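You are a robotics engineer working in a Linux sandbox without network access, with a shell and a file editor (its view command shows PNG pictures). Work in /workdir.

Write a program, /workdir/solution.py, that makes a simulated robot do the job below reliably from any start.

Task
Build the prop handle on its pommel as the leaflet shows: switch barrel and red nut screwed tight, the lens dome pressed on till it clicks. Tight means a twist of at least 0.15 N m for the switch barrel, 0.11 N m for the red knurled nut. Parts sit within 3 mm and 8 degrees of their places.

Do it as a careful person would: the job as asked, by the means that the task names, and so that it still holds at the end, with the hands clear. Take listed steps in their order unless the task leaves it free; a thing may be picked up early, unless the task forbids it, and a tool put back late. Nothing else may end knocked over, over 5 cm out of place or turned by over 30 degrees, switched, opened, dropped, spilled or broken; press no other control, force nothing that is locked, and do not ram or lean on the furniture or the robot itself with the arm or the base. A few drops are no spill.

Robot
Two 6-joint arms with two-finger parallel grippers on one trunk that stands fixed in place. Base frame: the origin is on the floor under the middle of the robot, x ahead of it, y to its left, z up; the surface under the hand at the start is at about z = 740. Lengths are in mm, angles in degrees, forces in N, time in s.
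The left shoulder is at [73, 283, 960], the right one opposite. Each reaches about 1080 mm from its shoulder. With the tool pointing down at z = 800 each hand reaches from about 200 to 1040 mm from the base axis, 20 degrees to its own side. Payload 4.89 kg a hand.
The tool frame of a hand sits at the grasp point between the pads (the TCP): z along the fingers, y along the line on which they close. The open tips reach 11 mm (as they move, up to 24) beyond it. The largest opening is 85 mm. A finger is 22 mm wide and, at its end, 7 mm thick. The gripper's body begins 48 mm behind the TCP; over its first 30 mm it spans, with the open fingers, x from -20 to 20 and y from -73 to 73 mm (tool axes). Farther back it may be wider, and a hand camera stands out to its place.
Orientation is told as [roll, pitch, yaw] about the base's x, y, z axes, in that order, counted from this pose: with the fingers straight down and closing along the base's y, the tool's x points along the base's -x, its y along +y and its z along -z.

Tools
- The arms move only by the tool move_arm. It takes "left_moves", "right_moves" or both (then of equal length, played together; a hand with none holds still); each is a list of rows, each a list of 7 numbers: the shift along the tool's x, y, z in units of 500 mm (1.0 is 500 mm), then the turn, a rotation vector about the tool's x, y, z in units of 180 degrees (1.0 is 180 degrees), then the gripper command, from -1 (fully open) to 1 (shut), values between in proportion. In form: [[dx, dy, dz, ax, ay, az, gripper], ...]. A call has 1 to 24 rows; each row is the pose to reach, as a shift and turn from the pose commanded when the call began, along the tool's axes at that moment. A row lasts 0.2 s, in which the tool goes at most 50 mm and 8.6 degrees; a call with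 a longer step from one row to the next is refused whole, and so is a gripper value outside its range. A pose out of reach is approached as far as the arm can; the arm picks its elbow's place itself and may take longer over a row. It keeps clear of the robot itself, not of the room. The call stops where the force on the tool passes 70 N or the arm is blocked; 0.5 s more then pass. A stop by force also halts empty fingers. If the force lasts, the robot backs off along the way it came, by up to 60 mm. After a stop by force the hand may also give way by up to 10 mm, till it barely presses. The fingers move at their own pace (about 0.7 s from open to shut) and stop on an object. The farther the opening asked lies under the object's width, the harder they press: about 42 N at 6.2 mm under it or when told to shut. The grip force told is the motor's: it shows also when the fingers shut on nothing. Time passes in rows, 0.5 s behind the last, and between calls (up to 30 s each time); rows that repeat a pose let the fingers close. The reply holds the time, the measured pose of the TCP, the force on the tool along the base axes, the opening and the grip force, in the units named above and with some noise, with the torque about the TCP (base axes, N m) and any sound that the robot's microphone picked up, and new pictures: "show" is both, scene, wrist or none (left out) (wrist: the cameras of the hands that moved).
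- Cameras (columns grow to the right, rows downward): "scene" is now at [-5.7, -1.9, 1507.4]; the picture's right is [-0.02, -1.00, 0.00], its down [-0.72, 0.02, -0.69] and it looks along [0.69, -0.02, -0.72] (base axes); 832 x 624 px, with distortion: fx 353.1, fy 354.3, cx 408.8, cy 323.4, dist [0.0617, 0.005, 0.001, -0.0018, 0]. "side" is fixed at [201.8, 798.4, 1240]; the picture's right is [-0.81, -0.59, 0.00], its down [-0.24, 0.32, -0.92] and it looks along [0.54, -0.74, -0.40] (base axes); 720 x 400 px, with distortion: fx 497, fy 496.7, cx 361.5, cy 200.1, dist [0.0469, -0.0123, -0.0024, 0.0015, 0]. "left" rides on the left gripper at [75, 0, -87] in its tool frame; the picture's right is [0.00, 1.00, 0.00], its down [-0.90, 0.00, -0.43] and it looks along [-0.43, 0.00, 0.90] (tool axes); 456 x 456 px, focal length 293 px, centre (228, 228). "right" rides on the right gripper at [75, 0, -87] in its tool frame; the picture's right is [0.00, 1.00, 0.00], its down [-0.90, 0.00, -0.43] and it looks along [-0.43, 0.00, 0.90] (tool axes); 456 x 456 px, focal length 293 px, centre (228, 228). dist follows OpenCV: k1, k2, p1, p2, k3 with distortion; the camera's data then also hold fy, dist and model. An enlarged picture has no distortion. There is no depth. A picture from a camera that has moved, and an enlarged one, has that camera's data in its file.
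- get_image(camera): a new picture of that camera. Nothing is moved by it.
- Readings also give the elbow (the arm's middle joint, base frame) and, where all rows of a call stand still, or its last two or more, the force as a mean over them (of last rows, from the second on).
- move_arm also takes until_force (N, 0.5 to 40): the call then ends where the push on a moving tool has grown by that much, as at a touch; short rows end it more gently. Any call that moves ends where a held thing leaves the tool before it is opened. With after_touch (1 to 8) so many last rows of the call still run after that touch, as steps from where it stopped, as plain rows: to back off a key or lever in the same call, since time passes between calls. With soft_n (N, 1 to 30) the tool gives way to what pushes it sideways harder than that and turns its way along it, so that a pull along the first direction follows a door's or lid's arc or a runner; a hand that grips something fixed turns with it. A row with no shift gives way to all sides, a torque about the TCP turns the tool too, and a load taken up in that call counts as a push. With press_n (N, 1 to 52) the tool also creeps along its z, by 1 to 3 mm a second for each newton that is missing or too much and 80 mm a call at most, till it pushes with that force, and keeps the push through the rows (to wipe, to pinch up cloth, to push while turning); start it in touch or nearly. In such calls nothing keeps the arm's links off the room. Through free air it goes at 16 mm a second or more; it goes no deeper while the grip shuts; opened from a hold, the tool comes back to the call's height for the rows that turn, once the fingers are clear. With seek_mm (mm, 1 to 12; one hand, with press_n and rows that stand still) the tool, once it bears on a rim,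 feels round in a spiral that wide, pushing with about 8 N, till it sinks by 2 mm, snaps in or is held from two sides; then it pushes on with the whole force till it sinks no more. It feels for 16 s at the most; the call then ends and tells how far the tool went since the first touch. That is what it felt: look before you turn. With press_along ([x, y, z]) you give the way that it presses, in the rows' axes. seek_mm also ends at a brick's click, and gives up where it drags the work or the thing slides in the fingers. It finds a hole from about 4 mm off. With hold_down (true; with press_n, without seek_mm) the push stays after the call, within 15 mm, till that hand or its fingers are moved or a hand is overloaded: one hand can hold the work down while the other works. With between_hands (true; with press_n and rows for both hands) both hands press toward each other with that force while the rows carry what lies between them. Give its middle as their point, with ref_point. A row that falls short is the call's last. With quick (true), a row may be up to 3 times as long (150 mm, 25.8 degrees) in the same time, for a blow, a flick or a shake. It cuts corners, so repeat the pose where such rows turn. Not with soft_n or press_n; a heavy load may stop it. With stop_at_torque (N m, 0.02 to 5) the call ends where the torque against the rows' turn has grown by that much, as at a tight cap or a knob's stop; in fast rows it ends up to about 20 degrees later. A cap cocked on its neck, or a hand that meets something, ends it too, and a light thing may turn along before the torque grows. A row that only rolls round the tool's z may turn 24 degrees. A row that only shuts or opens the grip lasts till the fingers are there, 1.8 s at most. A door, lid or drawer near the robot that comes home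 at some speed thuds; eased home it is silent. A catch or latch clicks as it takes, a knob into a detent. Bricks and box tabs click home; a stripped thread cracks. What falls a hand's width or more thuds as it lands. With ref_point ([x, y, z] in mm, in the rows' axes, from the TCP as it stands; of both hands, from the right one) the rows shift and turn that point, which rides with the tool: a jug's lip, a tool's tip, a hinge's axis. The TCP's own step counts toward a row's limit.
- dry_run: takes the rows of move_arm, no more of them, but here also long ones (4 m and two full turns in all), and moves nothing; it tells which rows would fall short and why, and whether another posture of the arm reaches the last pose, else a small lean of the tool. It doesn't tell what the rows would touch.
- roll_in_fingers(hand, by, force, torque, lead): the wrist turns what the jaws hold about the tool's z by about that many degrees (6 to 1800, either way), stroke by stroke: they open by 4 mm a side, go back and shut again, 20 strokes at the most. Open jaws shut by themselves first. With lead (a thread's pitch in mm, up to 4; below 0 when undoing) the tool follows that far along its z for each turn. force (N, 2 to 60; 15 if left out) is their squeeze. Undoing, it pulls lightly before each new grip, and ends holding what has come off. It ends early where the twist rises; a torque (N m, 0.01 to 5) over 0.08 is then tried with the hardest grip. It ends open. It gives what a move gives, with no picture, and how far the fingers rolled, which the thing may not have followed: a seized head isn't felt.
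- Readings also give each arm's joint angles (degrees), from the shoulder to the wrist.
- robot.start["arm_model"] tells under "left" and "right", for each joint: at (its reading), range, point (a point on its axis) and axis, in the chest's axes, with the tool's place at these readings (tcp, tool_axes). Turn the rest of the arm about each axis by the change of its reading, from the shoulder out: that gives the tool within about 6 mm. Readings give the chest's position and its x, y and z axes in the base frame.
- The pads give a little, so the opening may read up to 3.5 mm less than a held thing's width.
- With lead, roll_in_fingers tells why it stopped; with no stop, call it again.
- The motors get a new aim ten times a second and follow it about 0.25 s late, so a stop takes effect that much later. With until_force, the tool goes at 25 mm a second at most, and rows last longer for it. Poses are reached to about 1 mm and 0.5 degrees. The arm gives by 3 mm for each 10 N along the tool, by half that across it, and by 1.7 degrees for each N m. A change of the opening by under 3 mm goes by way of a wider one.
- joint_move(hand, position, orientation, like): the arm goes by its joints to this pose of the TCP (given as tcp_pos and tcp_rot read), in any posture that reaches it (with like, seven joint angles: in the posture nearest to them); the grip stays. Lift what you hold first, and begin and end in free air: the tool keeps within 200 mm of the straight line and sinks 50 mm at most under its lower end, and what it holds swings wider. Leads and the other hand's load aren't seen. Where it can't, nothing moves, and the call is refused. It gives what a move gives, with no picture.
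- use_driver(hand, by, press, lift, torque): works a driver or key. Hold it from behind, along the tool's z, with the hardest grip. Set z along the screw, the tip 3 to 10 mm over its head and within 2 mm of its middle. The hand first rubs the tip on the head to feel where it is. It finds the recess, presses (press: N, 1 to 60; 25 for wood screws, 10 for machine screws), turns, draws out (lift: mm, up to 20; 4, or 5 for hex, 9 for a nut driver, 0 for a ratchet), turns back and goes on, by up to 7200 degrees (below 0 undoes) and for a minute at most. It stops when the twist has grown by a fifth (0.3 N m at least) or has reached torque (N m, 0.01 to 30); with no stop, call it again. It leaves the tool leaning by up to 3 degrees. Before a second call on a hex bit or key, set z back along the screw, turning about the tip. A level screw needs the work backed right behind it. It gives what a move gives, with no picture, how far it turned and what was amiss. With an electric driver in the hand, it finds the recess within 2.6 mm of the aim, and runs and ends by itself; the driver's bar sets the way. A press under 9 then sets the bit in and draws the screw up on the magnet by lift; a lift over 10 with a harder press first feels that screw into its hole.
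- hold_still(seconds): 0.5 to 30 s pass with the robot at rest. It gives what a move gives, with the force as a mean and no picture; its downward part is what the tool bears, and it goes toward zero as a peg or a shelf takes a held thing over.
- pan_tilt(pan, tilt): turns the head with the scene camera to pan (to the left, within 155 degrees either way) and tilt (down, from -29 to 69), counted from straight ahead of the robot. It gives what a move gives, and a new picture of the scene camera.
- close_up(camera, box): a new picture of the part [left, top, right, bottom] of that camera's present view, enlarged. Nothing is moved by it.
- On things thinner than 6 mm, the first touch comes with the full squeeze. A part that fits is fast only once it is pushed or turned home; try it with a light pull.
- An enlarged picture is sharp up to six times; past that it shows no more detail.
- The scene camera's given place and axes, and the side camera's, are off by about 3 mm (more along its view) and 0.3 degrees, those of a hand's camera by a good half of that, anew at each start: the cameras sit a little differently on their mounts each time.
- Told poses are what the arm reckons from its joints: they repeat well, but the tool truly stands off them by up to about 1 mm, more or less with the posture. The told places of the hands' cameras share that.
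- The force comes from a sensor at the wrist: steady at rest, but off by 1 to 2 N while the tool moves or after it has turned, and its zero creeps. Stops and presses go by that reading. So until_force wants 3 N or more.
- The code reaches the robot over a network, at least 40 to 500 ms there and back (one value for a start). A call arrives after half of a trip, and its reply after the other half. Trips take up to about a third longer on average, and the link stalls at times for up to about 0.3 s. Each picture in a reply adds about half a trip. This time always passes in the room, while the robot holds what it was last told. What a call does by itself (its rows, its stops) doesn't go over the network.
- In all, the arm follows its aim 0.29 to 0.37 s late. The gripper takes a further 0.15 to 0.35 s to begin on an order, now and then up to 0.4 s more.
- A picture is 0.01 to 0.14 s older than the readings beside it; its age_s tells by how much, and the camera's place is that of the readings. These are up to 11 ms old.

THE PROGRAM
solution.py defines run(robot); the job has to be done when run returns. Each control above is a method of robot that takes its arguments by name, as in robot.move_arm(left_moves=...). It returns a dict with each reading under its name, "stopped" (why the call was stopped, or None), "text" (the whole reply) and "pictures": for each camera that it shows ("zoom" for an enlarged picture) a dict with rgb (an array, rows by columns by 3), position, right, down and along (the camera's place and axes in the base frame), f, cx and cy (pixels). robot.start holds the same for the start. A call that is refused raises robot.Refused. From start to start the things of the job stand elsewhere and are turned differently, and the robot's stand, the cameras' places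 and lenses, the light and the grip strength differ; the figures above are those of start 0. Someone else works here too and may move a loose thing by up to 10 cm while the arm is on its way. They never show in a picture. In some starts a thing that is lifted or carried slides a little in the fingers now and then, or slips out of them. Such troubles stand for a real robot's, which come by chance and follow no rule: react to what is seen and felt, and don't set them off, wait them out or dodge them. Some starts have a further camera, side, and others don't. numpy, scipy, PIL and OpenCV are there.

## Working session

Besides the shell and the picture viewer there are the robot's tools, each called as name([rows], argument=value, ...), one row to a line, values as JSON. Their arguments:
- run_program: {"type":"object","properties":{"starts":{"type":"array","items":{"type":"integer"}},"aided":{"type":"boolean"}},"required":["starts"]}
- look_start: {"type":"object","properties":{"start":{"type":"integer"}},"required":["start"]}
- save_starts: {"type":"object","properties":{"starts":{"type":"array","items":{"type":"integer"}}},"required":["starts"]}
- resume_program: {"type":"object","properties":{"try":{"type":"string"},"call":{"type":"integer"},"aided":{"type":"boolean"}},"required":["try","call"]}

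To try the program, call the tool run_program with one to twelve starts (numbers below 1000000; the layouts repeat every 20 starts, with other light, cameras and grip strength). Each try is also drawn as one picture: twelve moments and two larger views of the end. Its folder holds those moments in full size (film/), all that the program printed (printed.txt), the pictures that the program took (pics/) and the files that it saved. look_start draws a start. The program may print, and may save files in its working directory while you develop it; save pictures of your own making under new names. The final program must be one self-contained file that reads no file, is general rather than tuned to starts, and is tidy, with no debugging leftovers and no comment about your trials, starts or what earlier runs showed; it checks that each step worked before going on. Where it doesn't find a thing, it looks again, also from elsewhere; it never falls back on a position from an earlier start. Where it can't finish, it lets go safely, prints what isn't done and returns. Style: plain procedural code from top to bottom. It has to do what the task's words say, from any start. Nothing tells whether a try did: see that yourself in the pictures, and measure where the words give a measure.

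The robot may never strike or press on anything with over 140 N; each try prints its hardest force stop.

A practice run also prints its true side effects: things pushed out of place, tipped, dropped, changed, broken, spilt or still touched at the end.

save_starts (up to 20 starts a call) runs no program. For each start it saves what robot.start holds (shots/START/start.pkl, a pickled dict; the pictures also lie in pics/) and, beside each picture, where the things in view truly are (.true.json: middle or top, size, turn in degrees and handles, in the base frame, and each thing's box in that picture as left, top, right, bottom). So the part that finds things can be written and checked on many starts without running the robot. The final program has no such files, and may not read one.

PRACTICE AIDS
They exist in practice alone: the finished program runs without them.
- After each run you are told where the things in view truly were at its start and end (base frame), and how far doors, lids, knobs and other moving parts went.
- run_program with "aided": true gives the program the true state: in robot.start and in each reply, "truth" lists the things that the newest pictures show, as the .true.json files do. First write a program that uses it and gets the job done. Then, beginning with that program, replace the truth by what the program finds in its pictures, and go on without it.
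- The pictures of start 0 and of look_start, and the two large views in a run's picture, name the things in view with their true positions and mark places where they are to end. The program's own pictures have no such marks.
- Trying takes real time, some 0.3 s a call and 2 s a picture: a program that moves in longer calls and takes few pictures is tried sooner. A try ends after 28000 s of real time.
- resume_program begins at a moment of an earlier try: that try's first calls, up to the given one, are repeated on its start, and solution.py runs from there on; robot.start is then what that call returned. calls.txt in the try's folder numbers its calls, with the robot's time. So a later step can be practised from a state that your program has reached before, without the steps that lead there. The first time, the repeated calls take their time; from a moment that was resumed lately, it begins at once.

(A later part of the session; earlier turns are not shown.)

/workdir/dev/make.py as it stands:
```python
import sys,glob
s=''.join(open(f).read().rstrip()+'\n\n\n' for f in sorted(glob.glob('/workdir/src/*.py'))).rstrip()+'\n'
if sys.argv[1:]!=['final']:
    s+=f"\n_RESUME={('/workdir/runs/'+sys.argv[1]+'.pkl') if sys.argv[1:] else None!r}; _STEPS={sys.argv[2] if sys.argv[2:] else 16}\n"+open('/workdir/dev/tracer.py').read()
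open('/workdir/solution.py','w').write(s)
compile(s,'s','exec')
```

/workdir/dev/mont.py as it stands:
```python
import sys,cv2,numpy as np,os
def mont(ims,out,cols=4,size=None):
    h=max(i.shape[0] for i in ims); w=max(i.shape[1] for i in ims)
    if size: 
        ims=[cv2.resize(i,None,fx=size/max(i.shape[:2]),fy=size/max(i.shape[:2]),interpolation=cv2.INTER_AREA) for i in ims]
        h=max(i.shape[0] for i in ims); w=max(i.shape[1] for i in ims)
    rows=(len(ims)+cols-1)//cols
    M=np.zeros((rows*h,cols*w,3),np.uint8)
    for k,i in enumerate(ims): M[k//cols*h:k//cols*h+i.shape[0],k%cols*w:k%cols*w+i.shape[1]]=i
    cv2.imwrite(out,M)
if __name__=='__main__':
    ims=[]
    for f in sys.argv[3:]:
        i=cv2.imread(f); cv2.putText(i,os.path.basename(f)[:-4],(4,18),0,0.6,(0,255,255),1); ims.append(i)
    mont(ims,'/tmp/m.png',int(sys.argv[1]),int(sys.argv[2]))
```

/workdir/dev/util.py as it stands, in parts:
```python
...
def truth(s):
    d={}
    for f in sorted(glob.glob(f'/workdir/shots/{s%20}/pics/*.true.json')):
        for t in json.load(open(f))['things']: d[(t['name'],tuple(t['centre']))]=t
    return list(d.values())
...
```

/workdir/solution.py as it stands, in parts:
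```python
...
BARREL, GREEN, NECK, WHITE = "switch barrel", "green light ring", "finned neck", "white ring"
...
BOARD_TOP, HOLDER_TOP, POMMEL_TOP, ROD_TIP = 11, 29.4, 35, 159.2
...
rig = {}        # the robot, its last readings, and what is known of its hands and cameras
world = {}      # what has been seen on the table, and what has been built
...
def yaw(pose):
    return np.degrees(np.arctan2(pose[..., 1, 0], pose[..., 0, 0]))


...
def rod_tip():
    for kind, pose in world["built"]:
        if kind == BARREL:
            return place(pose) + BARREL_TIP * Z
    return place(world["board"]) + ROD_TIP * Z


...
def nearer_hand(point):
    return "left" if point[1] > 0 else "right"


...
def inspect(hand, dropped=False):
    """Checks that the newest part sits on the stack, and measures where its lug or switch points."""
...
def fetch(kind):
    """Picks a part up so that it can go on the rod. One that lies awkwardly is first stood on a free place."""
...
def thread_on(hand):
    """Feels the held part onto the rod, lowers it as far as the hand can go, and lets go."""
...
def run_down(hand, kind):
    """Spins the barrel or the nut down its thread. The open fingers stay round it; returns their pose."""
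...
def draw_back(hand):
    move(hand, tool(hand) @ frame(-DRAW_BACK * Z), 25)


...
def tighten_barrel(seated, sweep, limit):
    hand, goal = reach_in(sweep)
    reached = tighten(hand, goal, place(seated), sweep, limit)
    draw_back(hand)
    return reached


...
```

```bash
cd /workdir; for s in 50 51 52 54 55 57 58 59 62; do echo -n "$s "; awk '/build red/,/build lens/' runs/022_start$s/trace.txt | grep -E 'tighten' | sed -E 's/.*tighten ([0-9.]{4})[0-9]* /T \1 /; s/ 0\./ ./g; s/-0\./-./g; s/,//g' | cut -c1-260; done; python - <<'E'
import sys; sys.path.insert(0,'/workdir/dev')
from util import *
for s in range(20):
    T=truth(s); print(s,[(t['name'][:4],t['tilt']) for t in T if t.get('tilt',0)>60], [ (t['name'],t['centre'],t['yaw']) for t in T if not any(k in t['name'] for k in ('ring','spacer','guard','neck','emitter','barrel','nut','dome','collar'))])
print(truth(3)[0])
E
```

```text
50 T .31 [-.06 -.07 -.07 -.08 -.07 -.08 -.07 -.08 -.07 -.06 -.06 -.06 .07 -.07 -.02 -.01 -.03 .0 -.01 .0 .32 .31 -.01 -.01 -.01]
51 T .24 [0.13 .11 .13 .12 .1 .12 .13 .1 .07 .1 .11 .09 .23 .1 .05 .04 .04 -.01 -.01 -.01 .06 .24 .27 .01 .01 .01]
52 T .27 [0.02 .01 .05 .03 .04 .03 .04 .04 .05 .03 .05 .03 .11 .03 .13 .04 .02 .02 .02 -.0 -.0 -.0 .23 .19 .14 .1 .17 .3 .29 .02 .02 .02]
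54 T .25 [-.06 -.06 -.04 -.07 -.04 -.05 -.09 -.09 -.08 -.08 -.08 -.09 -.05 -.09 -.04 -.09 -.04 -.04 -.04 -.01 -.01 -.0 .16 .1 .13 .12 .18 .24 .25 -.01 -.01 -.02]
55 T .25 [0.06 .05 .05 .05 .08 .06 .06 .07 .08 .06 .04 .06 .18 .06 .02 .03 .03 -.03 -.02 -.02 .18 .23 .27 -.01 -.01 -.0]
57 T .02 [0.13 .1 .13 .12 .12 .11 .13 .11 .12 .13 .13 .11 .07 .06 .06 .0 .0 .0 .02 .02 .02 .05 .05 .03 .06 .03 .02 .05 .07 .08 .04 .08 .07 .08 .06 .09 .08 .09 .08 .07 .07]
T .25 [0.18 .11 .05 .05 .05 -.02 -.03 -.04 .15 .21 .23 .25 -.01 -.02 -.02]
58 T .20 [0.1 .1 .12 .1 .12 .09 .11 .1 .11 .08 .09 .08 .21 .09 .04 .04 .04 .01 .01 -.0 .14 .17 .2 .23 .2 .18 .18 .16 .12 .1 .1 .22 .23 .22 .2 .14 .15 .11 .16 .22 .04 .04 .04]
59 T .23 [0.06 .04 .06 .05 .06 .06 .08 .06 .08 .06 .07 .06 .05 .05 .03 .03 .02 .0 .0 .0 .05 .14 .16 .16 .21 .21 .23 .2 .18 .11 .13 .11 .1 .12 .23 .28 .24 .21 .19 .14 .02 .02 .03]
62 T .24 [0.17 .18 .2 .19 .19 .18 .22 .19 .2 .18 .2 .19 .22 .19 .07 .06 .07 -.03 -.03 -.03 .05 .12 .08 .09 .13 .18 .21 .23 .3 .03 .02 .01]
0 [] []
1 [] []
2 [] []
3 [] []
4 [('swit', 73)] []
5 [] []
6 [] []
7 [] []
8 [] []
9 [] []
10 [] []
11 [] []
12 [] []
13 [] []
14 [] []
15 [] []
16 [] []
17 [] []
18 [] []
19 [('swit', 90)] []
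{'name': 'belt collar', 'centre': [497.0, 66.0, 752.0], 'size': [49.0, 36.0, 10.0], 'yaw': 35.0, 'tilt': 19, 'foot_top_z': [738.0, 767.0], 'box': [372, 276, 402, 297]}
```

```bash
cd /workdir; for r in 019_start4{0,1,2,3,5,9} 022_start{50,51,52,53,54,55,56,57,58,59,62}; do echo -n "$r "; awk '/build switch barrel/{exit} /inspect/{getline; print}' runs/$r/trace.txt | sed -E 's/.* t([0-9.]+) y.*d \[ *[-0-9.]+ +[-0-9.]+ +([-0-9.]+) *\]/\2(\1)/' | tr '\n' ' '; awk '/build switch barrel/,/build green/' runs/$r/trace.txt | grep -m1 -E 'search' | sed -E 's/.*<([^>]*) t.*/\1/'; done
```

```text
019_start40 2.18(0.3) 1.58(0.2) -0.47(0.2) 1.51(0.1) -0.61(0.6) 1.24(0.2) -0.98(0.4) 0.63(0.3) -1.(0.0) 788.0 -2.1 899.4
019_start41 4.2(0.4) 3.88(0.1) 2.06(0.2) 3.76(0.1) 1.57(0.4) 3.5(0.2) 1.56(0.4) 3.04(0.2) 1.4(0.0) 688.4 -52.1 899.0
019_start42 2.53(0.5) 2.15(0.3) 0.23(0.1) 1.8(0.4) -0.26(0.6) 1.64(0.2) -0.22(0.4) 1.64(0.7) -0.2(0.1) 688.4 -52.2 899.4
019_start43 2.81(0.4) 2.57(0.4) 1.59(0.2) -0.14(0.1) 1.78(0.3) -0.42(0.5) 1.56(0.2) -0.45(0.5) 0.94(0.3) 0.06(0.1) 688.9 -52.1 898.5
019_start45 3.45(0.5) 3.4(0.6) 2.66(0.2) 0.81(0.2) 2.77(0.3) 0.69(0.5) 2.52(0.3) 0.68(0.6) 2.05(0.3) 0.47(0.1) 638.2 -52.5 899.3
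019_start49 3.59(0.5) 3.31(0.4) 3.03(0.1) 0.98(0.2) 2.75(0.3) 0.44(0.4) 2.28(0.4) 0.5(0.6) 2.36(0.3) 0.(0.1) 637.9 -102.0 899.2
022_start50 3.34(0.4) 3.32(0.4) 3.55(0.2) 1.14(0.1) 3.35(0.1) 1.21(0.4) 2.89(0.2) 1.27(0.4) 1.99(0.4) 0.12(0.1) 738.0 -2.2 899.6
022_start51 3.07(0.4) 2.87(0.4) 2.4(0.1) 0.5(0.1) 2.1(0.1) 0.4(0.4) 1.94(0.3) -0.02(0.4) 1.35(0.3) -0.25(0.0) 689.5 -52.4 899.7
022_start52 3.2(0.4) 3.09(0.2) 1.04(0.2) 3.95(0.2) 0.97(0.5) 2.7(0.3) 0.54(0.5) 2.41(0.3) 1.74(0.1) 738.8 48.9 898.4
022_start53 2.38(0.5) 2.34(0.5) 2.86(0.2) 0.61(0.2) 2.63(0.3) 0.24(0.4) 2.18(0.2) 0.45(0.4) 1.84(0.3) 0.04(0.1) 788.5 -1.8 899.3
022_start54 3.25(0.3) 3.18(0.4) 3.35(0.4) 0.85(0.1) 2.43(0.2) 0.49(0.3) 2.76(0.3) 0.58(0.4) 2.01(0.3) 0.5(0.1) 788.3 -52.3 899.8
022_start55 2.21(0.5) 2.17(0.5) 2.23(0.3) 0.1(0.2) 1.92(0.2) -0.04(0.5) 1.57(0.3) -0.22(0.6) 1.11(0.4) -0.15(0.2) 738.3 47.5 898.5
022_start56 3.07(0.3) 3.09(0.3) 2.56(0.3) 0.48(0.1) 2.6(0.1) 0.66(0.3) 2.46(0.2) 0.5(0.3) 1.76(0.1) 0.12(0.2) 689.3 -52.6 899.7
022_start57 2.54(0.4) 2.16(0.4) 1.66(0.1) -0.1(0.3) 1.81(0.2) -0.04(0.3) 1.22(0.2) -0.52(0.6) 0.82(0.4) -1.08(0.1) 739.0 47.5 899.1
022_start58 3.02(0.4) 3.16(0.3) 2.94(0.0) 1.01(0.1) 2.84(0.2) 0.86(0.5) 2.74(0.2) 0.62(0.5) 2.41(0.3) 0.45(0.1) 689.3 -102.6 898.8
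022_start59 2.47(0.4) 2.32(0.5) 2.07(0.3) -0.08(0.2) 1.87(0.4) -0.38(0.6) 1.55(0.3) -0.49(0.6) 1.04(0.4) -0.68(0.3) 688.9 47.1 898.3
022_start62 2.47(0.4) 2.53(0.4) 2.36(0.2) 0.09(0.1) 1.79(0.3) -0.31(0.5) 1.55(0.3) 0.05(0.4) 0.88(0.2) -0.7(0.1) 688.2 -51.9 899.4
```

```bash
cd /workdir && python dev/make.py && cat >> solution.py <<'E'

def build(kind):
    global POMMEL_TOP
    if POMMEL_TOP < 100: POMMEL_TOP += 114
    hand = nearer_hand(rod_tip())
    if not world['built']: thread_on(fetch(BARREL))
    t = 0; out = []
    for k in range(4):
        if t < 0.1:
            p = run_down(hand, BARREL); draw_back(hand)
        seated = inspect(hand); t = tighten_barrel(seated, 45, 0.3 if t < 0.22 else 0.6); out += [f"y{yaw(seated) % 360:.0f} z{seated[2, 3]:.1f} T{t:.2f}"]
        if t > 0.5 or 'crack' in rig['heard']: break
    print(*out, round(yaw(inspect(hand)) % 360), rig['heard'])
    world['done'] = 15
E
```

```text
(no output)
```

run_program(starts=[43,51,57,50,55], aided=true)

```text
start 43: the program ran to its end; ended at 341 s after 193 calls; force stops 0; side effects: none; picture: runs/024_start43/film.png
truly, at the start (base frame, mm): belt collar middle [497.0, 66.0, 752.0], turned 35.0 degrees; leather grip ring middle [828.0, 247.0, 749.0], turned -121.0 degrees; brass spacer middle [763.0, -33.0, 755.0], turned 154.0 degrees; leather grip ring middle [547.0, -82.0, 760.0], turned 155.0 degrees; brass spacer middle [800.0, 100.0, 750.0], turned 154.0 degrees; leather grip ring middle [618.0, 180.0, 760.0], turned 178.0 degrees; brass spacer middle [522.0, -8.0, 755.0], turned 59.0 degrees; leather grip ring middle [519.0, 234.0, 760.0], turned 10.0 degrees; blue guard middle [557.0, -330.0, 755.0], turned 30.0 degrees; green light ring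 middle [796.0, -406.0, 752.0], turned -87.0 degrees; finned neck middle [755.0, -269.0, 758.0], turned -29.0 degrees; white ring middle [594.0, -192.0, 755.0], turned -163.0 degrees; flared emitter middle [592.0, -409.0, 760.0], turned 143.0 degrees; switch barrel middle [650.0, 14.0, 806.0], turned 125.0 degrees; red knurled nut middle [467.0, -230.0, 746.0], turned -72.0 degrees; green lens dome middle [724.0, -411.0, 759.0], turned -121.0 degrees
truly, at the end (base frame, mm): belt collar middle [496.0, 66.0, 752.0], turned 35.0 degrees; leather grip ring middle [828.0, 247.0, 749.0], turned -121.0 degrees; brass spacer middle [763.0, -33.0, 755.0], turned 154.0 degrees; leather grip ring middle [547.0, -82.0, 760.0], turned 155.0 degrees; brass spacer middle [800.0, 100.0, 750.0], turned 154.0 degrees; leather grip ring middle [618.0, 180.0, 760.0], turned 178.0 degrees; brass spacer middle [522.0, -8.0, 755.0], turned 59.0 degrees; leather grip ring middle [519.0, 234.0, 760.0], turned 10.0 degrees; blue guard middle [557.0, -330.0, 755.0], turned 30.0 degrees; green light ring middle [797.0, -406.0, 752.0], turned -87.0 degrees; finned neck middle [755.0, -269.0, 758.0], turned -29.0 degrees; white ring middle [594.0, -192.0, 755.0], turned -163.0 degrees; flared emitter middle [592.0, -409.0, 760.0], turned 143.0 degrees; switch barrel middle [686.0, -52.0, 944.0], turned -106.0 degrees; red knurled nut middle [467.0, -230.0, 746.0], turned -72.0 degrees; green lens dome middle [724.0, -411.0, 759.0], turned -121.0 degrees
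y90 z910.1 T-0.00 y180 z909.4 T0.32 y164 z909.2 T0.74 164 
The prop handle is built.

start 51: the program ran to its end; ended at 277 s after 138 calls; force stops 0; side effects: none; picture: runs/024_start51/film.png
truly, at the start (base frame, mm): belt collar middle [589.0, -57.0, 756.0], turned -109.0 degrees; leather grip ring middle [806.0, 91.0, 749.0], turned -116.0 degrees; brass spacer middle [710.0, 153.0, 755.0], turned 14.0 degrees; leather grip ring middle [778.0, -102.0, 760.0], turned 133.0 degrees; brass spacer middle [535.0, 14.0, 755.0], turned -43.0 degrees; leather grip ring middle [508.0, 310.0, 757.0], turned -69.0 degrees; brass spacer middle [746.0, -9.0, 755.0], turned -10.0 degrees; leather grip ring middle [777.0, 303.0, 760.0], turned 146.0 degrees; blue guard middle [663.0, 66.0, 755.0], turned -39.0 degrees; green light ring middle [791.0, -168.0, 754.0], turned -55.0 degrees; finned neck middle [469.0, -294.0, 747.0], turned -11.0 degrees; white ring middle [540.0, -453.0, 744.0], turned -31.0 degrees; flared emitter middle [664.0, -452.0, 749.0], turned -144.0 degrees; switch barrel middle [486.0, -203.0, 795.0], turned -67.0 degrees; red knurled nut middle [666.0, -274.0, 757.0], turned 102.0 degrees; green lens dome middle [706.0, -249.0, 759.0], turned 87.0 degrees
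truly, at the end (base frame, mm): belt collar middle [589.0, -57.0, 756.0], turned -109.0 degrees; leather grip ring middle [806.0, 91.0, 749.0], turned -116.0 degrees; brass spacer middle [710.0, 153.0, 755.0], turned 14.0 degrees; leather grip ring middle [778.0, -102.0, 760.0], turned 133.0 degrees; brass spacer middle [535.0, 14.0, 755.0], turned -43.0 degrees; leather grip ring middle [508.0, 310.0, 757.0], turned -69.0 degrees; brass spacer middle [746.0, -9.0, 755.0], turned -10.0 degrees; leather grip ring middle [777.0, 303.0, 760.0], turned 146.0 degrees; blue guard middle [663.0, 66.0, 755.0], turned -39.0 degrees; green light ring middle [792.0, -168.0, 754.0], turned -54.0 degrees; finned neck middle [469.0, -294.0, 747.0], turned -11.0 degrees; white ring middle [540.0, -453.0, 744.0], turned -31.0 degrees; flared emitter middle [664.0, -452.0, 749.0], turned -144.0 degrees; switch barrel middle [686.0, -52.0, 944.0], turned -108.0 degrees; red knurled nut middle [666.0, -274.0, 757.0], turned 102.0 degrees; green lens dome middle [706.0, -249.0, 759.0], turned 87.0 degrees
y174 z908.7 T0.46 y162 z908.5 T0.66 162 
The prop handle is built.

start 57: the program ran to its end; ended at 225 s after 114 calls; force stops 0; side effects: none; picture: runs/024_start57/film.png
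truly, at the start (base frame, mm): belt collar middle [651.0, 259.0, 756.0], turned -17.0 degrees; leather grip ring middle [772.0, 330.0, 760.0], turned -104.0 degrees; brass spacer middle [816.0, 258.0, 755.0], turned 92.0 degrees; leather grip ring middle [702.0, 191.0, 760.0], turned 72.0 degrees; brass spacer middle [688.0, 395.0, 755.0], turned 118.0 degrees; leather grip ring middle [850.0, 318.0, 755.0], turned 102.0 degrees; brass spacer middle [555.0, 319.0, 754.0], turned -85.0 degrees; leather grip ring middle [614.0, 419.0, 756.0], turned 9.0 degrees; blue guard middle [651.0, -326.0, 751.0], turned -9.0 degrees; green light ring middle [552.0, 5.0, 753.0], turned 17.0 degrees; finned neck middle [717.0, 128.0, 758.0], turned 78.0 degrees; white ring middle [726.0, -44.0, 755.0], turned 72.0 degrees; flared emitter middle [824.0, 29.0, 760.0], turned 43.0 degrees; switch barrel middle [523.0, -111.0, 795.0], turned -14.0 degrees; red knurled nut middle [912.0, -238.0, 746.0], turned -133.0 degrees; green lens dome middle [562.0, -192.0, 759.0], turned -81.0 degrees
truly, at the end (base frame, mm): belt collar middle [651.0, 259.0, 756.0], turned -17.0 degrees; leather grip ring middle [772.0, 330.0, 760.0], turned -104.0 degrees; brass spacer middle [816.0, 258.0, 755.0], turned 92.0 degrees; leather grip ring middle [702.0, 191.0, 760.0], turned 72.0 degrees; brass spacer middle [688.0, 395.0, 755.0], turned 118.0 degrees; leather grip ring middle [850.0, 318.0, 755.0], turned 101.0 degrees; brass spacer middle [555.0, 319.0, 754.0], turned -85.0 degrees; leather grip ring middle [614.0, 419.0, 756.0], turned 10.0 degrees; blue guard middle [651.0, -326.0, 751.0], turned -9.0 degrees; green light ring middle [552.0, 5.0, 753.0], turned 17.0 degrees; finned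 neck middle [717.0, 128.0, 758.0], turned 78.0 degrees; white ring middle [726.0, -44.0, 755.0], turned 72.0 degrees; flared emitter middle [824.0, 29.0, 760.0], turned 43.0 degrees; switch barrel middle [736.0, 49.0, 944.0], turned -106.0 degrees; red knurled nut middle [912.0, -238.0, 746.0], turned -133.0 degrees; green lens dome middle [562.0, -192.0, 759.0], turned -81.0 degrees
y178 z909.1 T0.50 164 
The prop handle is built.

start 50: the program ran to its end; ended at 249 s after 139 calls; force stops 0; side effects: none; picture: runs/024_start50/film.png
truly, at the start (base frame, mm): belt collar middle [764.0, 415.0, 745.0], turned -22.0 degrees; leather grip ring middle [686.0, -59.0, 760.0], turned -29.0 degrees; brass spacer middle [578.0, 19.0, 755.0], turned -165.0 degrees; leather grip ring middle [844.0, 187.0, 758.0], turned -88.0 degrees; brass spacer middle [685.0, 100.0, 755.0], turned 60.0 degrees; leather grip ring middle [617.0, 261.0, 760.0], turned 34.0 degrees; brass spacer middle [515.0, 162.0, 744.0], turned 175.0 degrees; leather grip ring middle [724.0, 295.0, 760.0], turned 141.0 degrees; blue guard middle [815.0, 21.0, 755.0], turned -92.0 degrees; green light ring middle [573.0, -246.0, 755.0], turned -156.0 degrees; finned neck middle [630.0, -125.0, 758.0], turned 65.0 degrees; white ring middle [554.0, -172.0, 753.0], turned -54.0 degrees; flared emitter middle [581.0, -371.0, 755.0], turned -108.0 degrees; switch barrel middle [600.0, -48.0, 806.0], turned 135.0 degrees; red knurled nut middle [678.0, -208.0, 757.0], turned 13.0 degrees; green lens dome middle [748.0, -228.0, 759.0], turned 177.0 degrees
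truly, at the end (base frame, mm): belt collar middle [764.0, 415.0, 745.0], turned -22.0 degrees; leather grip ring middle [686.0, -59.0, 760.0], turned -29.0 degrees; brass spacer middle [578.0, 19.0, 755.0], turned -165.0 degrees; leather grip ring middle [844.0, 187.0, 758.0], turned -89.0 degrees; brass spacer middle [685.0, 100.0, 755.0], turned 60.0 degrees; leather grip ring middle [617.0, 261.0, 760.0], turned 34.0 degrees; brass spacer middle [515.0, 162.0, 744.0], turned 175.0 degrees; leather grip ring middle [724.0, 295.0, 760.0], turned 141.0 degrees; blue guard middle [815.0, 21.0, 755.0], turned -92.0 degrees; green light ring middle [573.0, -246.0, 755.0], turned -156.0 degrees; finned neck middle [630.0, -125.0, 758.0], turned 65.0 degrees; white ring middle [554.0, -172.0, 753.0], turned -52.0 degrees; flared emitter middle [581.0, -372.0, 755.0], turned -106.0 degrees; switch barrel middle [736.0, -2.0, 944.0], turned -108.0 degrees; red knurled nut middle [678.0, -208.0, 757.0], turned 13.0 degrees; green lens dome middle [748.0, -228.0, 759.0], turned 177.0 degrees
y170 z908.3 T0.38 y162 z908.3 T0.65 162 
The prop handle is built.

start 55: the program ran to its end; ended at 250 s after 151 calls; force stops 0; side effects: none; picture: runs/024_start55/film.png
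truly, at the start (base frame, mm): belt collar middle [798.0, 281.0, 756.0], turned 172.0 degrees; leather grip ring middle [550.0, -62.0, 757.0], turned 44.0 degrees; brass spacer middle [689.0, 459.0, 744.0], turned -145.0 degrees; leather grip ring middle [789.0, 402.0, 760.0], turned 110.0 degrees; brass spacer middle [726.0, 262.0, 755.0], turned 161.0 degrees; leather grip ring middle [682.0, 31.0, 760.0], turned 12.0 degrees; brass spacer middle [607.0, 192.0, 755.0], turned -152.0 degrees; leather grip ring middle [603.0, 26.0, 760.0], turned 32.0 degrees; blue guard middle [668.0, -357.0, 744.0], turned -158.0 degrees; green light ring middle [830.0, -81.0, 755.0], turned -24.0 degrees; finned neck middle [828.0, -319.0, 755.0], turned 4.0 degrees; white ring middle [894.0, -246.0, 744.0], turned 35.0 degrees; flared emitter middle [651.0, 108.0, 760.0], turned 40.0 degrees; switch barrel middle [831.0, 0.0, 806.0], turned -159.0 degrees; red knurled nut middle [572.0, -304.0, 757.0], turned -16.0 degrees; green lens dome middle [652.0, -290.0, 759.0], turned 9.0 degrees
truly, at the end (base frame, mm): belt collar middle [798.0, 281.0, 756.0], turned 172.0 degrees; leather grip ring middle [550.0, -62.0, 757.0], turned 44.0 degrees; brass spacer middle [689.0, 459.0, 744.0], turned -145.0 degrees; leather grip ring middle [789.0, 402.0, 760.0], turned 109.0 degrees; brass spacer middle [726.0, 262.0, 755.0], turned 161.0 degrees; leather grip ring middle [682.0, 31.0, 760.0], turned 12.0 degrees; brass spacer middle [607.0, 192.0, 755.0], turned -152.0 degrees; leather grip ring middle [603.0, 26.0, 760.0], turned 32.0 degrees; blue guard middle [668.0, -357.0, 744.0], turned -158.0 degrees; green light ring middle [830.0, -81.0, 755.0], turned -24.0 degrees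; finned neck middle [828.0, -320.0, 755.0], turned 5.0 degrees; white ring middle [894.0, -246.0, 744.0], turned 35.0 degrees; flared emitter middle [651.0, 108.0, 760.0], turned 40.0 degrees; switch barrel middle [736.0, 48.0, 944.0], turned -106.0 degrees; red knurled nut middle [572.0, -304.0, 757.0], turned -16.0 degrees; green lens dome middle [652.0, -290.0, 759.0], turned 8.0 degrees
y176 z908.5 T0.49 y164 z908.5 T0.84 164 
The prop handle is built.
```

```bash
cd /workdir; ls; ls dev runs | head -150; wc -l src/*.py
```

```text
dev
pics
runs
shots
solution.py
src
start0
dev:
bar.py
calib.py
calib2.py
calib3.py
calib4.py
calib5.py
dv.py
e1.py
e2.py
e3.py
e4.py
e5.py
e6.py
e7.py
e8.py
e9.py
lib0.py
lib1.py
log.py
make.py
mont.py
o1.png
rep.sh
sol.py
stats.py
sub.py
t1.py
t10.py
t11.py
t12.py
t13.py
t14.py
t15.py
t16.py
t17.py
t2.py
t3.py
t4.py
t5.py
t6.py
t7.py
t8.py
t9.py
tracer.py
util.py
v1.py

runs:
002_start0
003_start0
004_start0
004_start19
004_start4
004_start8
005_start1
005_start10
005_start13
006_start0
007_start0
008_start0
009_start0
010_start0
010_start12
010_start17
010_start19
010_start2
010_start4
010_start6
010_start7
010_start8
010_start9
011_start0
012_start2
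012_start6
013_start2
014_start2
015_start20
015_start28
016_start20
016_start24
016_start27
016_start29
017_start3
017_start5
018_start3
018_start5
019_start40
019_start41
019_start42
019_start43
019_start45
019_start49
020_start41
021_start43
022_start50
022_start51
022_start52
022_start53
022_start54
022_start55
022_start56
022_start57
022_start58
022_start59
022_start62
023_start51
024_start43
024_start50
024_start51
024_start55
024_start57
  263 src/a_base.py
  325 src/b_vision.py
  299 src/c_motion.py
  170 src/d_look.py
  229 src/e_handle.py
  244 src/f_fasten.py
   69 src/g_run.py
 1599 total
```

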